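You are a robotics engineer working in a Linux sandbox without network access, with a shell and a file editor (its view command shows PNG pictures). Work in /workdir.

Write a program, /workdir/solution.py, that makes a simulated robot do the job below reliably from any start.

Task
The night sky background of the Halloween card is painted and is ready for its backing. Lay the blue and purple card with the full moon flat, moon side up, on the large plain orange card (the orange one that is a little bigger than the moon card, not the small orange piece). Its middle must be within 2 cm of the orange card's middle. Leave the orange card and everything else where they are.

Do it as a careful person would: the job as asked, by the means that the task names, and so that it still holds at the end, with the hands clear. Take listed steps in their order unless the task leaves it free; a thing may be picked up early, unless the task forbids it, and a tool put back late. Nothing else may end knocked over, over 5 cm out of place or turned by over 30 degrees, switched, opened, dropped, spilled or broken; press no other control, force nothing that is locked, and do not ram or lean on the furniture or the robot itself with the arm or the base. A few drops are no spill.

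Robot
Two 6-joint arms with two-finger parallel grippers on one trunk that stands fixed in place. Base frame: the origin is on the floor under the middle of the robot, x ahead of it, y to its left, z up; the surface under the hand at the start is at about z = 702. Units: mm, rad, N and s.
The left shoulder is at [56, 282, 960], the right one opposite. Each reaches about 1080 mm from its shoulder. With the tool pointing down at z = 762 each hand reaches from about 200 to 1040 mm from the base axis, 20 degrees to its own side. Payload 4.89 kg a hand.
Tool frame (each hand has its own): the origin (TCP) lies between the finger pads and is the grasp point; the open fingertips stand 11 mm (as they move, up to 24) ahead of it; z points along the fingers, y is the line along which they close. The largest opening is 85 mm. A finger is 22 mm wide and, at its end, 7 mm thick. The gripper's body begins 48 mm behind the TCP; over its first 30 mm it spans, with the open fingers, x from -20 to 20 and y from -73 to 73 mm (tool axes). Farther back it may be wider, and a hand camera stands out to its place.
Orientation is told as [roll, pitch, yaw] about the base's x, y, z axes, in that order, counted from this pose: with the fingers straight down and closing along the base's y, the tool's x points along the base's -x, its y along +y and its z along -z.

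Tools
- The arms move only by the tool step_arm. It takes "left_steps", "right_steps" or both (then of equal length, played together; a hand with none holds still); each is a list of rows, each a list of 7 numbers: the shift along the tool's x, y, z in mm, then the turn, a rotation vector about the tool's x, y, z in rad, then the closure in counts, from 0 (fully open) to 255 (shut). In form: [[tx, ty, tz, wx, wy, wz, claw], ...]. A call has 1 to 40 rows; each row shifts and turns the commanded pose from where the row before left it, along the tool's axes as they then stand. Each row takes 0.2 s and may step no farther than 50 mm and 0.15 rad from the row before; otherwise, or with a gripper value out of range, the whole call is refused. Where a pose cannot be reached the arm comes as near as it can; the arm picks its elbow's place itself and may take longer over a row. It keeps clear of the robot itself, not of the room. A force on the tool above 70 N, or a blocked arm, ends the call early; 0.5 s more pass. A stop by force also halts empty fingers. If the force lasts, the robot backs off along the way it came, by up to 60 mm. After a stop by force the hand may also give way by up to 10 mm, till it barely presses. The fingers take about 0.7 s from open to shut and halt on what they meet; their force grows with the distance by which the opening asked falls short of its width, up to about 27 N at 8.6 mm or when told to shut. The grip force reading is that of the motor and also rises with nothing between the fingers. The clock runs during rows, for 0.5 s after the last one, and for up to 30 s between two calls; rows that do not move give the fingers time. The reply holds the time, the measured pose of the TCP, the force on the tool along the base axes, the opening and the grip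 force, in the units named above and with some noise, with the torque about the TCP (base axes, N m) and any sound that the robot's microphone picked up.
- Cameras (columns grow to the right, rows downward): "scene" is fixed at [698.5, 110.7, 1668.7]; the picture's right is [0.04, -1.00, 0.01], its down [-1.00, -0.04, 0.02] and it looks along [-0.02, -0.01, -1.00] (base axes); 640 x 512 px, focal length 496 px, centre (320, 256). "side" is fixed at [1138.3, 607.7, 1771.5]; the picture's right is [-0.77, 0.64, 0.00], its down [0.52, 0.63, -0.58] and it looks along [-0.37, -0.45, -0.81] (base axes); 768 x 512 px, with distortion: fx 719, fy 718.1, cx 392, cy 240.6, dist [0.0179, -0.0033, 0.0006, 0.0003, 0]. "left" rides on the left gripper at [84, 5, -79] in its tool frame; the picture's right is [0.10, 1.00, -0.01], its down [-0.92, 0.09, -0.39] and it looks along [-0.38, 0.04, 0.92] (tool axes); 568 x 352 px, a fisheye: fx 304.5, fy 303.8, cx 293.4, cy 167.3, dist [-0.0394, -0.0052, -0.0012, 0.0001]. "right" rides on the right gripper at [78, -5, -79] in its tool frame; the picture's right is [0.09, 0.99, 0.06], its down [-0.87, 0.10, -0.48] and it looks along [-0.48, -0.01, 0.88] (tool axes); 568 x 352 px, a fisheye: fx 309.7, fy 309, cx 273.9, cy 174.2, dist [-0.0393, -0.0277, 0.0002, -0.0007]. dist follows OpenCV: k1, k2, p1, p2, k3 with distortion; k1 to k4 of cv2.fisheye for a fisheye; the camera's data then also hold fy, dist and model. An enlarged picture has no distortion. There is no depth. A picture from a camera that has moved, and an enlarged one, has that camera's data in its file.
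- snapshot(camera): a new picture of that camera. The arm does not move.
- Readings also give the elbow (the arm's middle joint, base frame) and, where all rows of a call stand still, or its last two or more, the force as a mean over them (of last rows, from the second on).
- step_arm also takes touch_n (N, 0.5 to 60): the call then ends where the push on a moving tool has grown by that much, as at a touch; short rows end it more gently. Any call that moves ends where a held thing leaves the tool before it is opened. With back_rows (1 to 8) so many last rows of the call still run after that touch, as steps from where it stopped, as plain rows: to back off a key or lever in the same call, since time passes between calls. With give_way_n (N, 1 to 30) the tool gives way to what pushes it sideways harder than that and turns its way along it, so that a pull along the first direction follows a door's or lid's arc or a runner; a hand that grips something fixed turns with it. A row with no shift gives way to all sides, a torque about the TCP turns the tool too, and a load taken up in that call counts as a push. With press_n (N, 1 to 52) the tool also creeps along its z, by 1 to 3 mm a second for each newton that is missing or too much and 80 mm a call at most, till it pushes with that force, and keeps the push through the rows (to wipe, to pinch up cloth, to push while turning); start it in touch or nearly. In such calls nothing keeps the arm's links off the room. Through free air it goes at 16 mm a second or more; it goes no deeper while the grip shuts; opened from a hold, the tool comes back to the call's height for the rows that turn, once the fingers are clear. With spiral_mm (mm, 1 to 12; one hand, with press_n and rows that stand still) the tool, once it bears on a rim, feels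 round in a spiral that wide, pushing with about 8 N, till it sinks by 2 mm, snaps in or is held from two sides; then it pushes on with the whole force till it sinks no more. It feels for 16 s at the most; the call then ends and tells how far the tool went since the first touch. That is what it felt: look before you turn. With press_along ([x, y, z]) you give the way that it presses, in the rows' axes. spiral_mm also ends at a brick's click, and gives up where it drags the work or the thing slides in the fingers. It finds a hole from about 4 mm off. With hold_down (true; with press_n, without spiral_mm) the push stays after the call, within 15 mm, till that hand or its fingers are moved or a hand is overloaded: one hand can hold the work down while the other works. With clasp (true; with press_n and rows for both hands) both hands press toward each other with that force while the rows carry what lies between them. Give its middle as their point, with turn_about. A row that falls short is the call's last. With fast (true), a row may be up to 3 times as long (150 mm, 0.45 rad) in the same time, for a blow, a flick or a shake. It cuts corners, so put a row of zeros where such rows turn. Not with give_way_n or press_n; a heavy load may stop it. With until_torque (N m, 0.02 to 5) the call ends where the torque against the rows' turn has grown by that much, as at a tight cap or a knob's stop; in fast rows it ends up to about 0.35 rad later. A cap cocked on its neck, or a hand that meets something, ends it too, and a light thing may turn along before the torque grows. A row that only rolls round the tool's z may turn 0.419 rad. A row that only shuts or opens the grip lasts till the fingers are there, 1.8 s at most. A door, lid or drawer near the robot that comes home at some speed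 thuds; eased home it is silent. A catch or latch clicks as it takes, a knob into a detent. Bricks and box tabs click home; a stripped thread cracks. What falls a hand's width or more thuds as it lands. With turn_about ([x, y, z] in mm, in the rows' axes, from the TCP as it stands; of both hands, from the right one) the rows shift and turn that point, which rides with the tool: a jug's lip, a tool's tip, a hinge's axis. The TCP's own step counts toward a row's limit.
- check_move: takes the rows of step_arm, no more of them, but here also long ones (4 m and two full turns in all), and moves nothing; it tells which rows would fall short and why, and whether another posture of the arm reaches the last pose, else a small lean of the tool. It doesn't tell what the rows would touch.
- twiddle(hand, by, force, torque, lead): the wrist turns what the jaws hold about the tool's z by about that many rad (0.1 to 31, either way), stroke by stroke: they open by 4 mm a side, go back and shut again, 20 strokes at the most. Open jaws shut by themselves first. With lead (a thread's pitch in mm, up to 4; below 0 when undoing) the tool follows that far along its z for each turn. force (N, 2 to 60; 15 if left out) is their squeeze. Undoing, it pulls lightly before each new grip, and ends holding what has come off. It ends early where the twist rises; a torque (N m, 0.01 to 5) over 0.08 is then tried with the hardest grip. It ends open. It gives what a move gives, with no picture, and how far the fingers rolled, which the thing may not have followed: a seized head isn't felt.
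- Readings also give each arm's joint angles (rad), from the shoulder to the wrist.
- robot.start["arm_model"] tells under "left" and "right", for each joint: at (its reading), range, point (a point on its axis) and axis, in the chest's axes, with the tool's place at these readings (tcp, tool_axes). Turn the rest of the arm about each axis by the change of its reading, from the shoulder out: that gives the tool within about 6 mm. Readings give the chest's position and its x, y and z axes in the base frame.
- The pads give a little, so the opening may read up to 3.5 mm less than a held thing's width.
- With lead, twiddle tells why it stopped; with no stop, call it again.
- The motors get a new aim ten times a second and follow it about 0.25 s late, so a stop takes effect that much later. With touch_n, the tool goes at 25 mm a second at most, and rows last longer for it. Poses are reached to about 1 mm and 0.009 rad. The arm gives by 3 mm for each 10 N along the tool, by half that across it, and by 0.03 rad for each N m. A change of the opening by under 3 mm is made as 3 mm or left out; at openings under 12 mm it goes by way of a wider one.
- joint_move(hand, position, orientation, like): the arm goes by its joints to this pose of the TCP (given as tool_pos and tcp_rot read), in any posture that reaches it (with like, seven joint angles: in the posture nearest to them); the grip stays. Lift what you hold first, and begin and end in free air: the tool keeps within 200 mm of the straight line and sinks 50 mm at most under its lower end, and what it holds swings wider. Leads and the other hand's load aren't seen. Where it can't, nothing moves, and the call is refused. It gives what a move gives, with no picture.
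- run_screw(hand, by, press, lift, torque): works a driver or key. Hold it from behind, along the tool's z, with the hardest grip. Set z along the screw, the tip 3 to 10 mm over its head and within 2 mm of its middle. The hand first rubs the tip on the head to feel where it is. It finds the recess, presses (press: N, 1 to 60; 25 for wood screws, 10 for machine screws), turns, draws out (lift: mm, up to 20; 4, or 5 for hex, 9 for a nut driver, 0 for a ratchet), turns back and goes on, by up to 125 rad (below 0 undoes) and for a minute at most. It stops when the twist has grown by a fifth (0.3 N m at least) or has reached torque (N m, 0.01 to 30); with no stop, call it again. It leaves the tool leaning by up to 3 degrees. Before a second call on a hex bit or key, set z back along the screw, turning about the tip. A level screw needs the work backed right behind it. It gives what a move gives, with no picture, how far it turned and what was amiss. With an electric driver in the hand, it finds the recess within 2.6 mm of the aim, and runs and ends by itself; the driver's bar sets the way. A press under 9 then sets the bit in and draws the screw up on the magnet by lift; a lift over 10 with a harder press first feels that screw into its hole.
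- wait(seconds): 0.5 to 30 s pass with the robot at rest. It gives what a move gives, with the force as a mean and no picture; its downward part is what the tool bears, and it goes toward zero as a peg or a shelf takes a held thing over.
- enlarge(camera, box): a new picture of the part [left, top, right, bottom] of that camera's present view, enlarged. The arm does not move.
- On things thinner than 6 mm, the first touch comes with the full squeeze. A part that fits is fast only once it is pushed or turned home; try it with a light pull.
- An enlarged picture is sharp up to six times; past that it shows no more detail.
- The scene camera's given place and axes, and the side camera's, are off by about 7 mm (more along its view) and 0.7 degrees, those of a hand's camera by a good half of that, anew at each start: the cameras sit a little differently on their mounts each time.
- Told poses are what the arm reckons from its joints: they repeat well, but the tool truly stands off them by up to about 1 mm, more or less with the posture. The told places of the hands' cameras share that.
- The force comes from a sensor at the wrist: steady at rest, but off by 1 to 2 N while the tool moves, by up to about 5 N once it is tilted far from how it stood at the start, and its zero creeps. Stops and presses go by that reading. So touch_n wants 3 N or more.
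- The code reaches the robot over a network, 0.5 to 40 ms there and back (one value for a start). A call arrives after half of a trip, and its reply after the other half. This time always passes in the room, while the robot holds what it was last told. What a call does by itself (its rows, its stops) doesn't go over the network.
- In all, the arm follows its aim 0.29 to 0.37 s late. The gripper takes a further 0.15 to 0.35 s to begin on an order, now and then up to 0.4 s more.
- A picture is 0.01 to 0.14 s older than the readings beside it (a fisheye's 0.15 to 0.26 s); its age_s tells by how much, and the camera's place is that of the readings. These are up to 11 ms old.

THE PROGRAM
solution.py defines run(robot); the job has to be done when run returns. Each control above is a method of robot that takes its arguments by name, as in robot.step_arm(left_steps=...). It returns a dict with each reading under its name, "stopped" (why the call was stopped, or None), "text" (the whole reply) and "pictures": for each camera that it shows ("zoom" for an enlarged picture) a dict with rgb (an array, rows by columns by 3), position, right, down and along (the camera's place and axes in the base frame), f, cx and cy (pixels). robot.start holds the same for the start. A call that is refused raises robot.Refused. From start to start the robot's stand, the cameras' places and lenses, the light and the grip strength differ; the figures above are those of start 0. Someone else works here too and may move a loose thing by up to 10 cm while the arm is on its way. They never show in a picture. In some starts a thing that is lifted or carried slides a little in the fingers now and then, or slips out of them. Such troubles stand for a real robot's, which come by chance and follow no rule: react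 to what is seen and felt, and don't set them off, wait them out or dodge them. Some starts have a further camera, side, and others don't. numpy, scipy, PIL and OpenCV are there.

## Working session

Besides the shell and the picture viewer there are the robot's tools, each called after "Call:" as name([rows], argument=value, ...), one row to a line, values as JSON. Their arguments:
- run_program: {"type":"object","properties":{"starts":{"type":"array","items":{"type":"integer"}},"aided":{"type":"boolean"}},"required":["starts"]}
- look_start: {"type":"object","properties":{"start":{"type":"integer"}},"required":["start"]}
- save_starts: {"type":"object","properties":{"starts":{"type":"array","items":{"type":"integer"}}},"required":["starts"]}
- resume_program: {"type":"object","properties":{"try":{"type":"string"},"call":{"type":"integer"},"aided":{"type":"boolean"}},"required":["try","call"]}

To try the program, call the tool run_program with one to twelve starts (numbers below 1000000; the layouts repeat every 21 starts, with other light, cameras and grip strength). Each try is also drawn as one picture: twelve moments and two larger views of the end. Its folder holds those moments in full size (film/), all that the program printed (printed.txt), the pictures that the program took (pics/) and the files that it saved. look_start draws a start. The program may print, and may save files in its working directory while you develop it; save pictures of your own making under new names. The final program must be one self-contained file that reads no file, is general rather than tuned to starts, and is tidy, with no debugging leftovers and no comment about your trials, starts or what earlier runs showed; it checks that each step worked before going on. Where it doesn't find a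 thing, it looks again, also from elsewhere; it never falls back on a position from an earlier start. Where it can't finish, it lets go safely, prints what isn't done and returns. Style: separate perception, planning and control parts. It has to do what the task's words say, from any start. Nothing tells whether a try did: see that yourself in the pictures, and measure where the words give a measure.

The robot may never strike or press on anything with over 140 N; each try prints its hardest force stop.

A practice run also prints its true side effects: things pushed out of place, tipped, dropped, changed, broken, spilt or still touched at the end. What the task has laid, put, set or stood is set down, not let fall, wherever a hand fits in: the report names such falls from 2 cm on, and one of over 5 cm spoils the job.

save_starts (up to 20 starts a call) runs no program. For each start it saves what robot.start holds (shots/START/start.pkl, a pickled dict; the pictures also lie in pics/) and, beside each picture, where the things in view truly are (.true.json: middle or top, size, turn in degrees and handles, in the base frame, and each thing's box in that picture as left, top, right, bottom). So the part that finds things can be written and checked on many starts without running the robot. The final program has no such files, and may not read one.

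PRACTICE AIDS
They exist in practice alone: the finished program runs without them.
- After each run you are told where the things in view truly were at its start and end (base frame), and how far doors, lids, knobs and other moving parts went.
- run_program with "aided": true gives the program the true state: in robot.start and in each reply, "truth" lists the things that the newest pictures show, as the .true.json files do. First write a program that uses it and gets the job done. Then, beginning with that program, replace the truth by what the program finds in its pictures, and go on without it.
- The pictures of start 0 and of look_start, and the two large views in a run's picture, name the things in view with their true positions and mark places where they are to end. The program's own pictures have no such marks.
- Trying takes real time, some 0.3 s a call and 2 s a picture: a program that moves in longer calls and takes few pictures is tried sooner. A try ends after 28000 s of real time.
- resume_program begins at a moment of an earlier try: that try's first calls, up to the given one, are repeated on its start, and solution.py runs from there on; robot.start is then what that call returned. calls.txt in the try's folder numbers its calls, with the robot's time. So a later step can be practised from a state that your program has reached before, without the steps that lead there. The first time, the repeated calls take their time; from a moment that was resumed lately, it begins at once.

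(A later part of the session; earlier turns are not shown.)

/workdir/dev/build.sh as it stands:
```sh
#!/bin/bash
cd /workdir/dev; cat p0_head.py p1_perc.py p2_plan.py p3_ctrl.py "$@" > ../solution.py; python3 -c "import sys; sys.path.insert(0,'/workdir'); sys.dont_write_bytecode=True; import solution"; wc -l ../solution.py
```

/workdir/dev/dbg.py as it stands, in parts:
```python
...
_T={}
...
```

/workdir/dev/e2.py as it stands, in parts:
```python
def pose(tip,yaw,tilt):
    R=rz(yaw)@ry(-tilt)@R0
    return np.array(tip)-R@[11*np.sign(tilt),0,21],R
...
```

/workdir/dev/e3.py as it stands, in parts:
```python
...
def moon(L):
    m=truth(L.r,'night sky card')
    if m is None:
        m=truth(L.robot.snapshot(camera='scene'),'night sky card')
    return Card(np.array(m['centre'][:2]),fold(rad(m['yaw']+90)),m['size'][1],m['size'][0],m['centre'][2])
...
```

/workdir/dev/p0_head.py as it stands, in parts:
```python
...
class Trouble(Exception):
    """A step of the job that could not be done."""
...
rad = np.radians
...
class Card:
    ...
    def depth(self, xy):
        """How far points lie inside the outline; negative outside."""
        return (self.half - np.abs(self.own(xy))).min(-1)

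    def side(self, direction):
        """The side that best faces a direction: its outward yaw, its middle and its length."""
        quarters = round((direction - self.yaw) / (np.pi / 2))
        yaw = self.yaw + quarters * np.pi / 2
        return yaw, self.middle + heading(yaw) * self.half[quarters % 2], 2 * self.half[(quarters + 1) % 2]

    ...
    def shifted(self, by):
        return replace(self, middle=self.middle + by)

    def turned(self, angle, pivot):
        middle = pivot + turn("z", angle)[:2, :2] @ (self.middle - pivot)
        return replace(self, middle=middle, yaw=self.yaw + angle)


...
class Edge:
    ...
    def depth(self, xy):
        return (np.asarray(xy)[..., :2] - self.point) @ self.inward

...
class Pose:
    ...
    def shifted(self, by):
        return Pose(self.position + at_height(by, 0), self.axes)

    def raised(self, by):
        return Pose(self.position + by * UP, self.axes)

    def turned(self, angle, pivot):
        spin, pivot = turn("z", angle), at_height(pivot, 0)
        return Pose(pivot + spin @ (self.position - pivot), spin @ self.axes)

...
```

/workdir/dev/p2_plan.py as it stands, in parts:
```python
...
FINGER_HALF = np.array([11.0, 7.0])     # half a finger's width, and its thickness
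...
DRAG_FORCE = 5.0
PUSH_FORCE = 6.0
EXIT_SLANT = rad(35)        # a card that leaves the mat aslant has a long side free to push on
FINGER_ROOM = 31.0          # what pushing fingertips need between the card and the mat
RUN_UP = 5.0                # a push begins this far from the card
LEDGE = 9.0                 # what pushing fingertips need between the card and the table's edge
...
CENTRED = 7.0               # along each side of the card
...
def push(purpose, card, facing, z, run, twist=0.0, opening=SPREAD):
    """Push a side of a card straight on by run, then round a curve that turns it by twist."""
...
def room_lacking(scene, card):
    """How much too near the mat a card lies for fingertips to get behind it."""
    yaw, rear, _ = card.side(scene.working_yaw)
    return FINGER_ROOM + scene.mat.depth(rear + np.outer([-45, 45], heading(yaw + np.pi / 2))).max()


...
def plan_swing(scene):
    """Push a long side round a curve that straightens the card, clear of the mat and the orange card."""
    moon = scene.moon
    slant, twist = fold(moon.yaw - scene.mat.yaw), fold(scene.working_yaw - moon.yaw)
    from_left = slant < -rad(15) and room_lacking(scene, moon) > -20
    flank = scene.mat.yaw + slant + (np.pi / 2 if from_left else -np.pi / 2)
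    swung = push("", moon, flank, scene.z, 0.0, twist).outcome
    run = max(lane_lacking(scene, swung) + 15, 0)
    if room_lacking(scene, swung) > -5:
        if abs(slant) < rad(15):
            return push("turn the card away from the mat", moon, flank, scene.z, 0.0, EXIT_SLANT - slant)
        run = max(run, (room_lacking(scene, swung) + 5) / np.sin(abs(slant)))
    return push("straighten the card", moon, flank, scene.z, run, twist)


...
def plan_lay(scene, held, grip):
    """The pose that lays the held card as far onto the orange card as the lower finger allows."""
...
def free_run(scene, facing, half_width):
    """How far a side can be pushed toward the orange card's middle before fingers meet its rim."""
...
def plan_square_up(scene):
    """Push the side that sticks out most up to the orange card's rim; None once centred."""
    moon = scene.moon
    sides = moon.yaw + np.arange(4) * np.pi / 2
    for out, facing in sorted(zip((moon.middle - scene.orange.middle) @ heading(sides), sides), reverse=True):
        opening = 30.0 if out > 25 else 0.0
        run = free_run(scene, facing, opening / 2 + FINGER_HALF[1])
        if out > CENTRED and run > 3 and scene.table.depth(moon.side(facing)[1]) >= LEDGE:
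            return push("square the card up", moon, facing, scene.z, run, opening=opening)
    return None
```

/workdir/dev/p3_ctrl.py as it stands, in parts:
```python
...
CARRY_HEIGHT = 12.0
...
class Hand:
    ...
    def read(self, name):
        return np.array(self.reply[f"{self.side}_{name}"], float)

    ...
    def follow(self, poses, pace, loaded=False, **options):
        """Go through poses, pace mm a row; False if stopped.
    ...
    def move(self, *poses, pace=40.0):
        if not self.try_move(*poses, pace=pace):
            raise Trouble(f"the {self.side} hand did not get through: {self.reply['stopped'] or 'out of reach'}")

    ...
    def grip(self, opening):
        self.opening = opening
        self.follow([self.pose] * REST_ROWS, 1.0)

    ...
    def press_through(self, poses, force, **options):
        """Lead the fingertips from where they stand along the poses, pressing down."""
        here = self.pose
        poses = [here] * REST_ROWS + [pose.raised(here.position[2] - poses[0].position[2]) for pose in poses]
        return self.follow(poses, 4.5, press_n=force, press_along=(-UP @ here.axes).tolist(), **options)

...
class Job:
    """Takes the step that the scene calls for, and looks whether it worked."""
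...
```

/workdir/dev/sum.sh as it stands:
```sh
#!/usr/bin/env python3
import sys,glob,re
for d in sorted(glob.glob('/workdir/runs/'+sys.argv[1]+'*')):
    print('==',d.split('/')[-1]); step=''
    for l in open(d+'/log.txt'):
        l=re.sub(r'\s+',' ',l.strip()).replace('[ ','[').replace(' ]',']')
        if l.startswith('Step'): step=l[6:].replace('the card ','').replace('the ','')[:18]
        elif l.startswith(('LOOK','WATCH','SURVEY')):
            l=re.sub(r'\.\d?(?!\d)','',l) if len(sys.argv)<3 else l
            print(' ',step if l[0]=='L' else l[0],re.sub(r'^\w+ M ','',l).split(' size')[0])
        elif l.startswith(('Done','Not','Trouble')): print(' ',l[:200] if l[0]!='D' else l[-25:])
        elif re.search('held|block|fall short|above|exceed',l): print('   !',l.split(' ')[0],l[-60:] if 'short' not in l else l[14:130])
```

```bash
cd /workdir/dev; python3 - <<'E'
s=open('p2_plan.py').read()
s=s.replace("PUSH_FORCE = 6.0\n","PUSH_FORCE = 12.0           # with less, the fingertips may ride over the card's edge\n")
s=s.replace("RUN_UP = 5.0 ","SWING_DRIFT = 16.0          # how far a card may slide along the fingertips for each rad that they turn it\nRUN_UP = 5.0 ")
a=s.index("    if room_lacking(scene, swung) > -5:"); b=s.index('    return push("straighten the card"')
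s=s[:a]+'''    lacking = room_lacking(scene, swung) + 5 + SWING_DRIFT * abs(twist)
    if lacking > 0:
        if abs(slant) < rad(15):
            return push("turn the card away from the mat", moon, flank, scene.z, 0.0, EXIT_SLANT - slant)
        run = max(run, lacking / np.sin(abs(slant)))
'''+s[b:]
a=s.index("        opening = 30.0 if out > 25 else 0.0"); b=s.index('            return push("square the card up"')
s=s[:a]+'''        ledge = scene.table.depth(moon.side(facing)[1])
        opening = 30.0 if out > 25 and ledge > 2 * LEDGE else 0.0
        run = free_run(scene, facing, opening / 2 + FINGER_HALF[1])
        if out > CENTRED and run > 3 and ledge >= LEDGE:
'''+s[b:]
open('p2_plan.py','w').write(s)
s=open('p3_ctrl.py').read()
s=s.replace("self.follow(poses, 4.5, press_n","self.follow(poses, 4.0, press_n")
open('p3_ctrl.py','w').write(s)
E
./build.sh; python3 sim.py 0 0 | tail -3
for s in 39 24 35; do echo == $s; sed -e 's/ gh\[[^]]*\]//' -e 's/ q4 [0-9.]* RF[-0-9.]*//' ../runs/017_start$s/log.txt | awk '/Step: lay/{f=1} /LOOK/{f=0} f' | grep -v 'check_move' | sed -n 6,17p | cut -c1-170; done
```

```text
1290 ../solution.py
Counter({'ok': 1497, 'table stroke out of reach straighten the card': 3})
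Counter({"push the card over the table's edge": 1497, 'straighten the card': 1497, 'drag the card off the mat': 1490, "drag the card to the mat's edge": 1440, 'drag the card nearer shut': 420, 'drag the card off the mat shut': 10, 'turn the card away from the mat': 1})
[(3, 24), (4, 1081), (5, 380), (6, 12)]
== 39
   83 151.5s l {'touch': 8} p[475.9, 243.4, 777.4] F[-2.7, -0.3, 2.1] o25.9  M[565, 157, 776] y1 t0 [775, 776] O[641, -107] y2 
   84 snapshot right  M[565, 157, 776] y1 t0 [775, 776] O[641, -107] y2
  WATCH M [565.7 154.6] y2.1 err[ 0.7 -2.4] 1 O [-0.4  0.4] -0 mat -93.2 5.4 gap 156
   85 155.2s l {'touch': 8} p[493.7, 174.3, 777.0] F[-2.9, 0.0, 2.1] o25.9  M[565, 157, 776] y1 t0 [775, 776] O[641, -107] y2 
   86 157.5s l  p[493.7, 174.3, 777.0] F[-2.9, -0.2, 1.7] o0.4  M[565, 157, 777] y1 t0 [777, 777] O[641, -107] y2 
   87 163.1s l  p[524.2, -90.7, 788.9] F[-2.7, -0.1, 1.5] o0.4  M[596, -97, 789] y14 t0 [788, 789] O[641, -107] y2 
   88 snapshot right  M[596, -97, 789] y14 t0 [788, 789] O[641, -107] y2
  WATCH M [597.3 -96.2] y14.0 err[1.3 0.8] 0 O [-0.4  0.4] -0 mat -93.2 5.4 gap 156
   89 165.4s l {'touch': 8} p[527.5, -86.6, 778.7] F[-2.9, -1.1, 2.1] o0.4  M[596, -108, 778] y1 t0 [778, 779] O[641, -107] y2 
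   90 167.3s l  p[527.5, -86.6, 778.7] F[-2.9, -1.4, 2.1] o25.9  M[596, -108, 776] y1 t0 [776, 776] O[641, -107] y2 
   91 168.9s l  p[506.8, -18.5, 779.1] F[-2.2, -0.6, 1.8] o25.9  M[596, -108, 776] y1 t0 [776, 776] O[641, -107] y2 
   92 170.6s l  p[506.6, -18.0, 879.2] F[-3.1, -0.4, 1.2] o25.9  M[596, -108, 776] y1 t0 [776, 776] O[641, -107] y2 
== 24
   66 122.5s l {'touch': 8} p[451.1, 92.3, 715.9] F[-1.6, -7.1, 2.9] o26.0  M[538, 16, 715] y12 t0 [714, 715] O[584, -197] y13 
   67 snapshot right  M[538, 16, 715] y12 t0 [714, 715] O[584, -197] y13
  WATCH M [539.5  20.1] y12.3 err[1.5 4.1] 0 O [-0.2  0.7] -0 mat -56.2 1.2 gap 146
   68 126.2s l {'touch': 8} p[466.4, 22.7, 715.9] F[-1.9, -6.7, 2.5] o26.0  M[538, 16, 715] y12 t0 [714, 715] O[584, -197] y13 
   69 128.0s l  p[466.3, 22.7, 715.9] F[-1.9, -6.8, 2.6] o0.4  M[538, 17, 716] y12 t0 [715, 716] O[584, -197] y13 
   70 132.8s l  p[475.6, -197.8, 729.2] F[-2.1, -6.4, 2.7] o0.4  M[547, -199, 729] y19 t0 [729, 729] O[584, -197] y13 
   71 snapshot right  M[547, -199, 729] y19 t0 [729, 729] O[584, -197] y13
  WATCH M [ 547.4 -197. ] y18.2 err[0.4 2. ] -1 O [-0.2  0.7] -0 mat -56.2 1.2 gap 146
   72 134.5s l {'touch': 8} p[478.8, -197.6, 716.3] F[-2.4, -7.1, 2.4] o0.4  M[550, -205, 716] y13 t0 [716, 716] O[584, -197] y13 
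   73 136.5s l  p[478.8, -197.6, 716.3] F[-2.6, -7.0, 2.5] o26.0  M[550, -205, 715] y13 t0 [715, 715] O[584, -197] y13 
   74 138.1s l  p[463.4, -128.4, 716.6] F[-2.4, -7.4, 2.4] o26.0  M[550, -205, 715] y13 t0 [715, 715] O[584, -197] y13 
   75 139.8s l  p[463.0, -127.7, 816.7] F[-2.3, -6.7, 1.8] o26.0  M[550, -205, 715] y13 t0 [715, 715] O[584, -197] y13 
== 35
   70 127.0s l {'touch': 8} p[432.3, 270.5, 761.6] F[5.4, 0.7, -3.5] o26.4  M[526, 186, 759] y7 t0 [759, 759] O[586, -73] y7 
   71 snapshot right  M[526, 186, 759] y7 t0 [759, 759] O[586, -73] y7
  WATCH M [526.6 187.1] y7.1 err[0.6 1.1] 0 O [0.3 0.1] -0 mat -69.7 3.1 gap 163
   72 130.7s l {'touch': 8} p[450.9, 203.4, 761.4] F[5.5, 1.1, -3.7] o26.4  M[526, 186, 759] y7 t0 [759, 759] O[586, -73] y7 
   73 132.7s l  p[450.9, 203.4, 761.4] F[5.5, 1.2, -3.4] o0.4  M[526, 186, 761] y7 t0 [761, 762] O[586, -73] y7 
   74 138.2s l  p[469.5, -61.8, 773.1] F[4.8, 1.2, -4.0] o0.4  M[544, -78, 772] y8 t0 [772, 773] O[586, -73] y7 
   75 snapshot right  M[544, -78, 772] y8 t0 [772, 773] O[586, -73] y7
  WATCH M [544.8 -77.2] y7.5 err[0.8 0.8] -0 O [0.3 0.1] -0 mat -69.7 3.1 gap 163
   76 139.8s l {'touch': 8} p[469.6, -61.7, 762.5] F[5.8, 1.2, -3.2] o0.4  M[544, -79, 762] y7 t0 [761, 762] O[586, -73] y7 
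   77 141.6s l  p[469.6, -61.8, 762.5] F[5.8, 1.0, -3.1] o26.0  M[544, -79, 760] y7 t0 [759, 760] O[586, -73] y7 
   78 143.2s l  p[452.5, 7.3, 762.6] F[6.0, 0.2, -3.7] o26.0  M[544, -79, 760] y7 t0 [759, 760] O[586, -73] y7 
   79 144.8s l  p[452.6, 7.4, 861.8] F[5.4, 0.7, -4.1] o26.0  M[544, -79, 760] y7 t0 [759, 760] O[586, -73] y7 
```

```bash
cd /workdir/dev; cat > fault.py <<'E'

# FAULT INJECTION
_carry=Job.carry; _S={'n':0}
def _mode(job):
    x=round(_T['orange backing card']['centre'][0]) if 'mode' not in _S else None
    return _S.setdefault('mode',{527:0.5,695:0.8,637:0.66,581:'raise',586:'nogrip',584:'slide'}.get(x))
def _c2(self,pinch):
    _S['n']+=1; m=_mode(self); hand=self.left
    if _S['n']>1 or m in(None,'nogrip'): return _carry(self,pinch)
    lay=plan_lay(self.scene,self.scene.moon,pinch)
    f=0.3 if isinstance(m,str) else m
    mid=pinch.shifted(f*(lay.position-pinch.position)[:2]).raised(CARRY_HEIGHT)
    if m=='slide':
        hand.grip(8.0); hand.move(pinch.turned(rad(12),pinch.position[:2]),pace=8.0); hand.grip(0.0)
        return _carry(self,pinch)
    hand.move(pinch.raised(CARRY_HEIGHT),mid,pace=12.0)
    if m=='raise': raise Trouble('injected')
    hand.grip(12.0); hand.move(hand.pose.shifted(-22*self.scene.table.inward),pace=10.0); hand.grip(0.0)
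Job.carry=_c2
_pom=plan_on_mat
def plan_on_mat(scene,reach,face_grips):
    return _pom(scene,reach,face_grips and _mode(None)!='nogrip')
E
./build.sh dbg.py fault.py
```

```text
1362 ../solution.py
```

Call:
run_program(starts=[2,10,12,7,14,3], aided=true)

```text
start 2: the program ran to its end; ended at 235 s after 131 calls; force stops 0; side effects: none; picture: runs/022_start2/film.png
truly, at the start (base frame, mm): night sky card middle [898.0, 81.0, 846.0], turned -27.0 degrees; orange backing card middle [527.0, -199.0, 840.0], turned -97.0 degrees; purple ink pad lid middle [839.0, -309.0, 860.0], turned -64.0 degrees; white card blank middle [780.0, 381.0, 840.0], turned -78.0 degrees; black cardstock strip middle [749.0, -477.0, 840.0], its own corners [[734.0, -418.0, 840.0], [740.0, -538.0, 840.0], [765.0, -536.0, 840.0], [753.0, -416.0, 840.0]], 100% lying open; purple ink pad middle [839.0, -309.0, 853.0], turned -64.0 degrees; black cardstock sheet middle [787.0, -475.0, 840.0], its own corners [[753.0, -416.0, 840.0], [765.0, -536.0, 840.0], [817.0, -534.0, 840.0], [811.0, -413.0, 840.0]], 100% lying open; black card blank middle [869.0, 375.0, 840.0], turned -85.0 degrees; white pencil middle [897.0, -280.0, 850.0], turned 136.0 degrees; paper ghost middle [909.0, -190.0, 846.0], turned -90.0 degrees; glue tape runner middle [875.0, -501.0, 849.0], turned 110.0 degrees; crossbones die middle [934.0, -243.0, 847.0], turned -90.0 degrees; bat die middle [952.0, -212.0, 847.0], turned -90.0 degrees; paper pumpkin middle [933.0, -141.0, 846.0], turned -90.0 degrees; orange card blank middle [953.0, 375.0, 840.0], turned -89.0 degrees
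truly, at the end (base frame, mm): night sky card middle [517.0, -199.0, 840.0], turned -106.0 degrees; orange backing card middle [527.0, -199.0, 840.0], turned -97.0 degrees; black cardstock strip middle [749.0, -477.0, 840.0], its own corners [[734.0, -418.0, 840.0], [740.0, -538.0, 840.0], [765.0, -536.0, 840.0], [753.0, -416.0, 840.0]], 100% lying open; black cardstock sheet middle [787.0, -475.0, 840.0], its own corners [[753.0, -416.0, 840.0], [765.0, -536.0, 840.0], [817.0, -534.0, 840.0], [811.0, -413.0, 840.0]], 100% lying open; yellow card strip middle [772.0, -734.0, 840.0], turned -87.0 degrees; purple ink pad lid middle [839.0, -309.0, 860.0], turned -64.0 degrees; purple ink pad middle [839.0, -309.0, 853.0], turned -64.0 degrees; punch ram middle [852.0, -670.0, 876.0], slid to -0.0 (shut 0.0, open 9.0); circle punch lever middle [870.0, -680.0, 900.0], turned to -0.0 degrees (shut 0.0, open 7.0); silver card strip middle [772.0, -797.0, 840.0], turned -94.0 degrees; glue tape runner middle [875.0, -501.0, 849.0], turned 110.0 degrees; circle punch middle [871.0, -681.0, 874.0], turned -121.0 degrees; white pencil middle [897.0, -280.0, 850.0], turned 136.0 degrees; paper ghost middle [909.0, -190.0, 846.0], turned -90.0 degrees
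truly, parts that move: punch ram slides from 0 (shut) to 9 (open) mm: -0 at the start, -0 to -0 on the way, -0 at the end; circle punch lever turns from 0 (shut) to 7 (open) degrees: -0 at the start, -0 to -0 on the way, -0 at the end
Done: the moon card lies on the orange card, 10 mm from its middle.

start 10: the program ran to its end; ended at 230 s after 132 calls; force stops 0; side effects: moon card on the floor; moon card was dropped, not set down; night sky card was let fall 80 cm into its place; picture: runs/022_start10/film.png
truly, at the start (base frame, mm): night sky card middle [1051.0, 275.0, 820.0], turned -41.0 degrees; orange backing card middle [695.0, -29.0, 813.0], turned -87.0 degrees; white card blank middle [911.0, 555.0, 813.0], turned -87.0 degrees
truly, at the end (base frame, mm): night sky card middle [627.0, -17.0, 8.0], turned -125.0 degrees; orange backing card middle [695.0, -29.0, 813.0], turned -87.0 degrees; punch ram middle [976.0, -475.0, 848.0], slid to -0.0 (shut 0.0, open 9.0); circle punch lever middle [996.0, -474.0, 871.0], turned to -0.0 degrees (shut 0.0, open 7.0); black cardstock strip middle [946.0, -292.0, 813.0], its own corners [[926.0, -234.0, 813.0], [942.0, -353.0, 813.0], [967.0, -350.0, 813.0], [945.0, -232.0, 813.0]], 100% lying open; black cardstock sheet middle [984.0, -287.0, 813.0], its own corners [[945.0, -231.0, 813.0], [968.0, -350.0, 813.0], [1019.0, -343.0, 813.0], [1002.0, -224.0, 813.0]], 100% lying open; circle punch middle [997.0, -474.0, 846.0], turned -87.0 degrees; yellow card strip middle [990.0, -546.0, 813.0], turned -82.0 degrees; silver card strip middle [995.0, -608.0, 813.0], turned -89.0 degrees
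truly, parts that move: punch ram slides from 0 (shut) to 9 (open) mm: -0 at the start, -0 to -0 on the way, -0 at the end; circle punch lever turns from 0 (shut) to 7 (open) degrees: -0 at the start, -0 to -0 on the way, -0 at the end
Trouble: the moon card was not found
Trouble: the moon card was not found
Trouble: the moon card was not found
Not done: the moon card has not been laid on the middle of the orange card.

start 12: the program ran to its end; ended at 234 s after 120 calls; force stops 0; side effects: none; picture: runs/022_start12/film.png
truly, at the start (base frame, mm): night sky card middle [924.0, 145.0, 768.0], turned -46.0 degrees; orange backing card middle [637.0, -123.0, 762.0], turned -93.0 degrees; white card blank middle [798.0, 385.0, 762.0], turned -75.0 degrees; black cardstock strip middle [842.0, -344.0, 762.0], its own corners [[824.0, -295.0, 762.0], [840.0, -396.0, 762.0], [861.0, -393.0, 762.0], [840.0, -292.0, 762.0]], 100% lying open; black card blank middle [865.0, 397.0, 762.0], turned -109.0 degrees; black cardstock sheet middle [875.0, -339.0, 762.0], its own corners [[840.0, -292.0, 762.0], [861.0, -393.0, 762.0], [905.0, -386.0, 762.0], [889.0, -284.0, 762.0]], 100% lying open; circle punch lever middle [895.0, -436.0, 816.0], turned to -0.0 degrees (shut 0.0, open 7.0); punch ram middle [878.0, -439.0, 795.0], slid to -0.0 (shut 0.0, open 9.0); purple ink pad lid middle [904.0, -193.0, 782.0], turned -58.0 degrees; purple ink pad middle [904.0, -193.0, 775.0], turned -58.0 degrees; orange card blank middle [937.0, 398.0, 762.0], turned -75.0 degrees; circle punch middle [896.0, -436.0, 793.0], turned -79.0 degrees; clear cutting plate middle [914.0, 546.0, 801.0], turned -84.0 degrees; white pencil middle [951.0, -163.0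, 771.0], turned 141.0 degrees; die cutting machine crank middle [800.0, 647.0, 884.0], turned to -0.0 degrees (shut 0.0, open 360.0); glue tape runner middle [989.0, -340.0, 770.0], turned 66.0 degrees
truly, at the end (base frame, mm): night sky card middle [632.0, -123.0, 762.0], turned -99.0 degrees; orange backing card middle [637.0, -123.0, 762.0], turned -93.0 degrees; punch ram middle [878.0, -439.0, 795.0], slid to -0.0 (shut 0.0, open 9.0); circle punch lever middle [895.0, -436.0, 816.0], turned to -0.0 degrees (shut 0.0, open 7.0); purple ink pad lid middle [905.0, -193.0, 782.0], turned -58.0 degrees; purple ink pad middle [905.0, -193.0, 775.0], turned -58.0 degrees; yellow card strip middle [883.0, -561.0, 762.0], turned -81.0 degrees; black cardstock strip middle [842.0, -344.0, 762.0], its own corners [[824.0, -295.0, 762.0], [840.0, -396.0, 762.0], [861.0, -393.0, 762.0], [840.0, -292.0, 762.0]], 100% lying open; circle punch middle [896.0, -436.0, 793.0], turned -79.0 degrees; silver card strip middle [889.0, -614.0, 762.0], turned -88.0 degrees; black cardstock sheet middle [875.0, -339.0, 762.0], its own corners [[840.0, -292.0, 762.0], [861.0, -393.0, 762.0], [905.0, -386.0, 762.0], [889.0, -284.0, 762.0]], 100% lying open; white pencil middle [953.0, -163.0, 771.0], turned 142.0 degrees; paper ghost middle [955.0, -85.0, 768.0], turned -84.0 degrees; paper pumpkin middle [971.0, -42.0, 768.0], turned -84.0 degrees; crossbones die middle [981.0, -128.0, 768.0], turned -84.0 degrees; fine paint brush middle [978.0, -13.0, 771.0], turned 38.0 degrees
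truly, parts that move: circle punch lever turns from 0 (shut) to 7 (open) degrees: -0 at the start, -0 to -0 on the way, -0 at the end; punch ram slides from 0 (shut) to 9 (open) mm: -0 at the start, -0 to -0 on the way, -0 at the end; die cutting machine crank turns from 0 (shut) to 360 (open) degrees: -0 at the start, -0 to -0 on the way, -0 at the end
Done: the moon card lies on the orange card, 4 mm from its middle.

start 7: the program ran to its end; ended at 232 s after 126 calls; force stops 0; side effects: none; picture: runs/022_start7/film.png
truly, at the start (base frame, mm): night sky card middle [862.0, 269.0, 794.0], turned -37.0 degrees; orange backing card middle [581.0, 5.0, 788.0], turned -88.0 degrees; white card blank middle [741.0, 508.0, 788.0], turned -71.0 degrees; black card blank middle [806.0, 516.0, 788.0], turned -76.0 degrees; black cardstock strip middle [786.0, -228.0, 788.0], its own corners [[767.0, -178.0, 788.0], [784.0, -281.0, 788.0], [806.0, -277.0, 788.0], [784.0, -176.0, 788.0]], 100% lying open; purple ink pad lid middle [847.0, -75.0, 809.0], turned -58.0 degrees; black cardstock sheet middle [819.0, -222.0, 788.0], its own corners [[784.0, -176.0, 788.0], [806.0, -277.0, 788.0], [850.0, -270.0, 788.0], [833.0, -167.0, 788.0]], 100% lying open; purple ink pad middle [847.0, -75.0, 801.0], turned -58.0 degrees; orange card blank middle [869.0, 520.0, 788.0], turned -78.0 degrees; white pencil middle [894.0, -45.0, 797.0], turned 142.0 degrees; glass craft board middle [895.0, 159.0, 791.0], turned -84.0 degrees; clear cutting plate middle [849.0, 668.0, 829.0], turned -84.0 degrees; die cutting machine crank middle [733.0, 768.0, 915.0], turned to -0.0 degrees (shut 0.0, open 360.0); paper ghost middle [896.0, 33.0, 794.0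], turned -84.0 degrees
truly, at the end (base frame, mm): night sky card middle [571.0, 6.0, 788.0], turned -107.0 degrees; orange backing card middle [581.0, 5.0, 788.0], turned -88.0 degrees; purple ink pad lid middle [847.0, -75.0, 809.0], turned -57.0 degrees; purple ink pad middle [847.0, -75.0, 801.0], turned -57.0 degrees; black cardstock strip middle [786.0, -228.0, 788.0], its own corners [[767.0, -178.0, 788.0], [784.0, -281.0, 788.0], [806.0, -277.0, 788.0], [784.0, -176.0, 788.0]], 100% lying open; yellow card strip middle [830.0, -446.0, 788.0], turned -81.0 degrees; black cardstock sheet middle [819.0, -222.0, 788.0], its own corners [[784.0, -176.0, 788.0], [806.0, -277.0, 788.0], [850.0, -270.0, 788.0], [833.0, -167.0, 788.0]], 100% lying open; silver card strip middle [836.0, -499.0, 788.0], turned -88.0 degrees; punch ram middle [898.0, -369.0, 822.0], slid to -0.0 (shut 0.0, open 9.0); circle punch lever middle [913.0, -379.0, 845.0], turned to -0.0 degrees (shut 0.0, open 7.0); white pencil middle [895.0, -45.0, 797.0], turned 142.0 degrees; paper ghost middle [896.0, 33.0, 794.0], turned -83.0 degrees; paper pumpkin middle [912.0, 77.0, 794.0], turned -84.0 degrees; crossbones die middle [923.0, -10.0, 794.0], turned -83.0 degrees; fine paint brush middle [919.0, 106.0, 797.0], turned 39.0 degrees; glass craft board middle [895.0, 159.0, 791.0], turned -83.0 degrees
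truly, parts that move: die cutting machine crank turns from 0 (shut) to 360 (open) degrees: -0 at the start, -0 to -0 on the way, -0 at the end; punch ram slides from 0 (shut) to 9 (open) mm: -0 at the start, -0 to -0 on the way, -0 at the end; circle punch lever turns from 0 (shut) to 7 (open) degrees: -0 at the start, -0 to -0 on the way, -0 at the end
Trouble: injected
Trouble: the left hand did not get through: out of reach
Done: the moon card lies on the orange card, 10 mm from its middle.

start 14: the program ran to its end; ended at 201 s after 107 calls; force stops 0; side effects: none; picture: runs/022_start14/film.png
truly, at the start (base frame, mm): night sky card middle [921.0, 205.0, 765.0], turned -59.0 degrees; orange backing card middle [586.0, -73.0, 759.0], turned -83.0 degrees; black cardstock strip middle [804.0, -334.0, 759.0], its own corners [[787.0, -277.0, 759.0], [799.0, -392.0, 759.0], [823.0, -390.0, 759.0], [805.0, -275.0, 759.0]], 100% lying open; black cardstock sheet middle [841.0, -330.0, 759.0], its own corners [[805.0, -275.0, 759.0], [823.0, -390.0, 759.0], [873.0, -384.0, 759.0], [860.0, -270.0, 759.0]], 100% lying open; purple ink pad lid middle [882.0, -168.0, 778.0], turned -61.0 degrees; purple ink pad middle [882.0, -168.0, 771.0], turned -61.0 degrees; glue tape runner middle [917.0, -342.0, 767.0], turned 122.0 degrees; punch ram middle [827.0, -553.0, 792.0], slid to -0.0 (shut 0.0, open 9.0); circle punch lever middle [846.0, -558.0, 814.0], turned to -0.0 degrees (shut 0.0, open 7.0); white pencil middle [937.0, -137.0, 769.0], turned 139.0 degrees; circle punch middle [847.0, -558.0, 791.0], turned -103.0 degrees; yellow card strip middle [839.0, -579.0, 759.0], turned -84.0 degrees; crossbones die middle [970.0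, -100.0, 765.0], turned -87.0 degrees; paper ghost middle [943.0, -51.0, 765.0], turned -87.0 degrees
truly, at the end (base frame, mm): night sky card middle [579.0, -72.0, 760.0], turned -83.0 degrees; orange backing card middle [586.0, -73.0, 759.0], turned -83.0 degrees; punch ram middle [827.0, -553.0, 792.0], slid to -0.0 (shut 0.0, open 9.0); circle punch lever middle [846.0, -558.0, 814.0], turned to -0.0 degrees (shut 0.0, open 7.0); black cardstock strip middle [804.0, -334.0, 759.0], its own corners [[787.0, -277.0, 759.0], [799.0, -392.0, 759.0], [823.0, -390.0, 759.0], [805.0, -275.0, 759.0]], 100% lying open; purple ink pad lid middle [883.0, -168.0, 778.0], turned -61.0 degrees; black cardstock sheet middle [841.0, -330.0, 759.0], its own corners [[805.0, -275.0, 759.0], [823.0, -390.0, 759.0], [873.0, -384.0, 759.0], [860.0, -270.0, 759.0]], 100% lying open; yellow card strip middle [839.0, -579.0, 759.0], turned -84.0 degrees; purple ink pad middle [883.0, -168.0, 771.0], turned -61.0 degrees; circle punch middle [847.0, -558.0, 791.0], turned -103.0 degrees; silver card strip middle [842.0, -639.0, 759.0], turned -91.0 degrees; white pencil middle [937.0, -137.0, 769.0], turned 139.0 degrees; paper ghost middle [943.0, -50.0, 765.0], turned -87.0 degrees; glue tape runner middle [917.0, -342.0, 767.0], turned 122.0 degrees; paper pumpkin middle [964.0, -2.0, 765.0], turned -87.0 degrees; crossbones die middle [971.0, -100.0, 765.0], turned -87.0 degrees
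truly, parts that move: punch ram slides from 0 (shut) to 9 (open) mm: -0 at the start, -0 to -0 on the way, -0 at the end; circle punch lever turns from 0 (shut) to 7 (open) degrees: -0 at the start, -0 to -0 on the way, -0 at the end
Done: the moon card lies on the orange card, 6 mm from its middle.

start 3: the program ran to its end; ended at 221 s after 119 calls; force stops 0; side effects: none; picture: runs/022_start3/film.png
truly, at the start (base frame, mm): night sky card middle [901.0, 54.0, 720.0], turned 99.0 degrees; orange backing card middle [584.0, -197.0, 715.0], turned -77.0 degrees; black cardstock strip middle [780.0, -433.0, 715.0], its own corners [[766.0, -381.0, 715.0], [774.0, -486.0, 715.0], [795.0, -484.0, 715.0], [782.0, -380.0, 715.0]], 100% lying open; purple ink pad lid middle [855.0, -284.0, 733.0], turned -63.0 degrees; black cardstock sheet middle [814.0, -430.0, 715.0], its own corners [[782.0, -380.0, 715.0], [796.0, -484.0, 715.0], [841.0, -481.0, 715.0], [833.0, -376.0, 715.0]], 100% lying open; purple ink pad middle [855.0, -284.0, 726.0], turned -63.0 degrees; white pencil middle [906.0, -258.0, 723.0], turned 137.0 degrees; circle punch lever middle [784.0, -619.0, 765.0], turned to -0.0 degrees (shut 0.0, open 7.0); crossbones die middle [937.0, -225.0, 720.0], turned -89.0 degrees; paper ghost middle [914.0, -179.0, 720.0], turned -89.0 degrees; circle punch middle [785.0, -619.0, 744.0], turned -33.0 degrees; glue tape runner middle [944.0, -453.0, 722.0], turned 119.0 degrees; punch ram middle [774.0, -634.0, 745.0], slid to -0.0 (shut 0.0, open 8.0); bat die middle [952.0, -198.0, 720.0], turned -89.0 degrees; white card blank middle [792.0, 308.0, 715.0], turned -88.0 degrees; fence die middle [985.0, -267.0, 720.0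], turned -89.0 degrees
truly, at the end (base frame, mm): night sky card middle [577.0, -195.0, 715.0], turned 96.0 degrees; orange backing card middle [584.0, -196.0, 715.0], turned -77.0 degrees; circle punch lever middle [784.0, -619.0, 765.0], turned to -0.0 degrees (shut 0.0, open 7.0); punch ram middle [774.0, -634.0, 745.0], slid to -0.0 (shut 0.0, open 8.0); circle punch middle [785.0, -619.0, 744.0], turned -33.0 degrees; black cardstock strip middle [780.0, -433.0, 715.0], its own corners [[766.0, -381.0, 715.0], [774.0, -486.0, 715.0], [795.0, -484.0, 715.0], [782.0, -380.0, 715.0]], 100% lying open; purple ink pad lid middle [855.0, -284.0, 733.0], turned -63.0 degrees; purple ink pad middle [855.0, -284.0, 726.0], turned -63.0 degrees; silver card strip middle [806.0, -711.0, 715.0], turned -93.0 degrees; black cardstock sheet middle [814.0, -430.0, 715.0], its own corners [[782.0, -380.0, 715.0], [796.0, -484.0, 715.0], [841.0, -481.0, 715.0], [833.0, -376.0, 715.0]], 100% lying open; white pencil middle [906.0, -258.0, 723.0], turned 137.0 degrees; paper ghost middle [914.0, -179.0, 720.0], turned -89.0 degrees; paper pumpkin middle [934.0, -137.0, 720.0], turned -89.0 degrees; crossbones die middle [937.0, -225.0, 720.0], turned -89.0 degrees; fine paint brush middle [944.0, -109.0, 723.0], turned 34.0 degrees; bat die middle [952.0, -198.0, 720.0], turned -89.0 degrees
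truly, parts that move: circle punch lever turns from 0 (shut) to 7 (open) degrees: -0 at the start, -0 to -0 on the way, -0 at the end; punch ram slides from 0 (shut) to 8 (open) mm: -0 at the start, -0 to -0 on the way, -0 at the end
Done: the moon card lies on the orange card, 6 mm from its middle.
```

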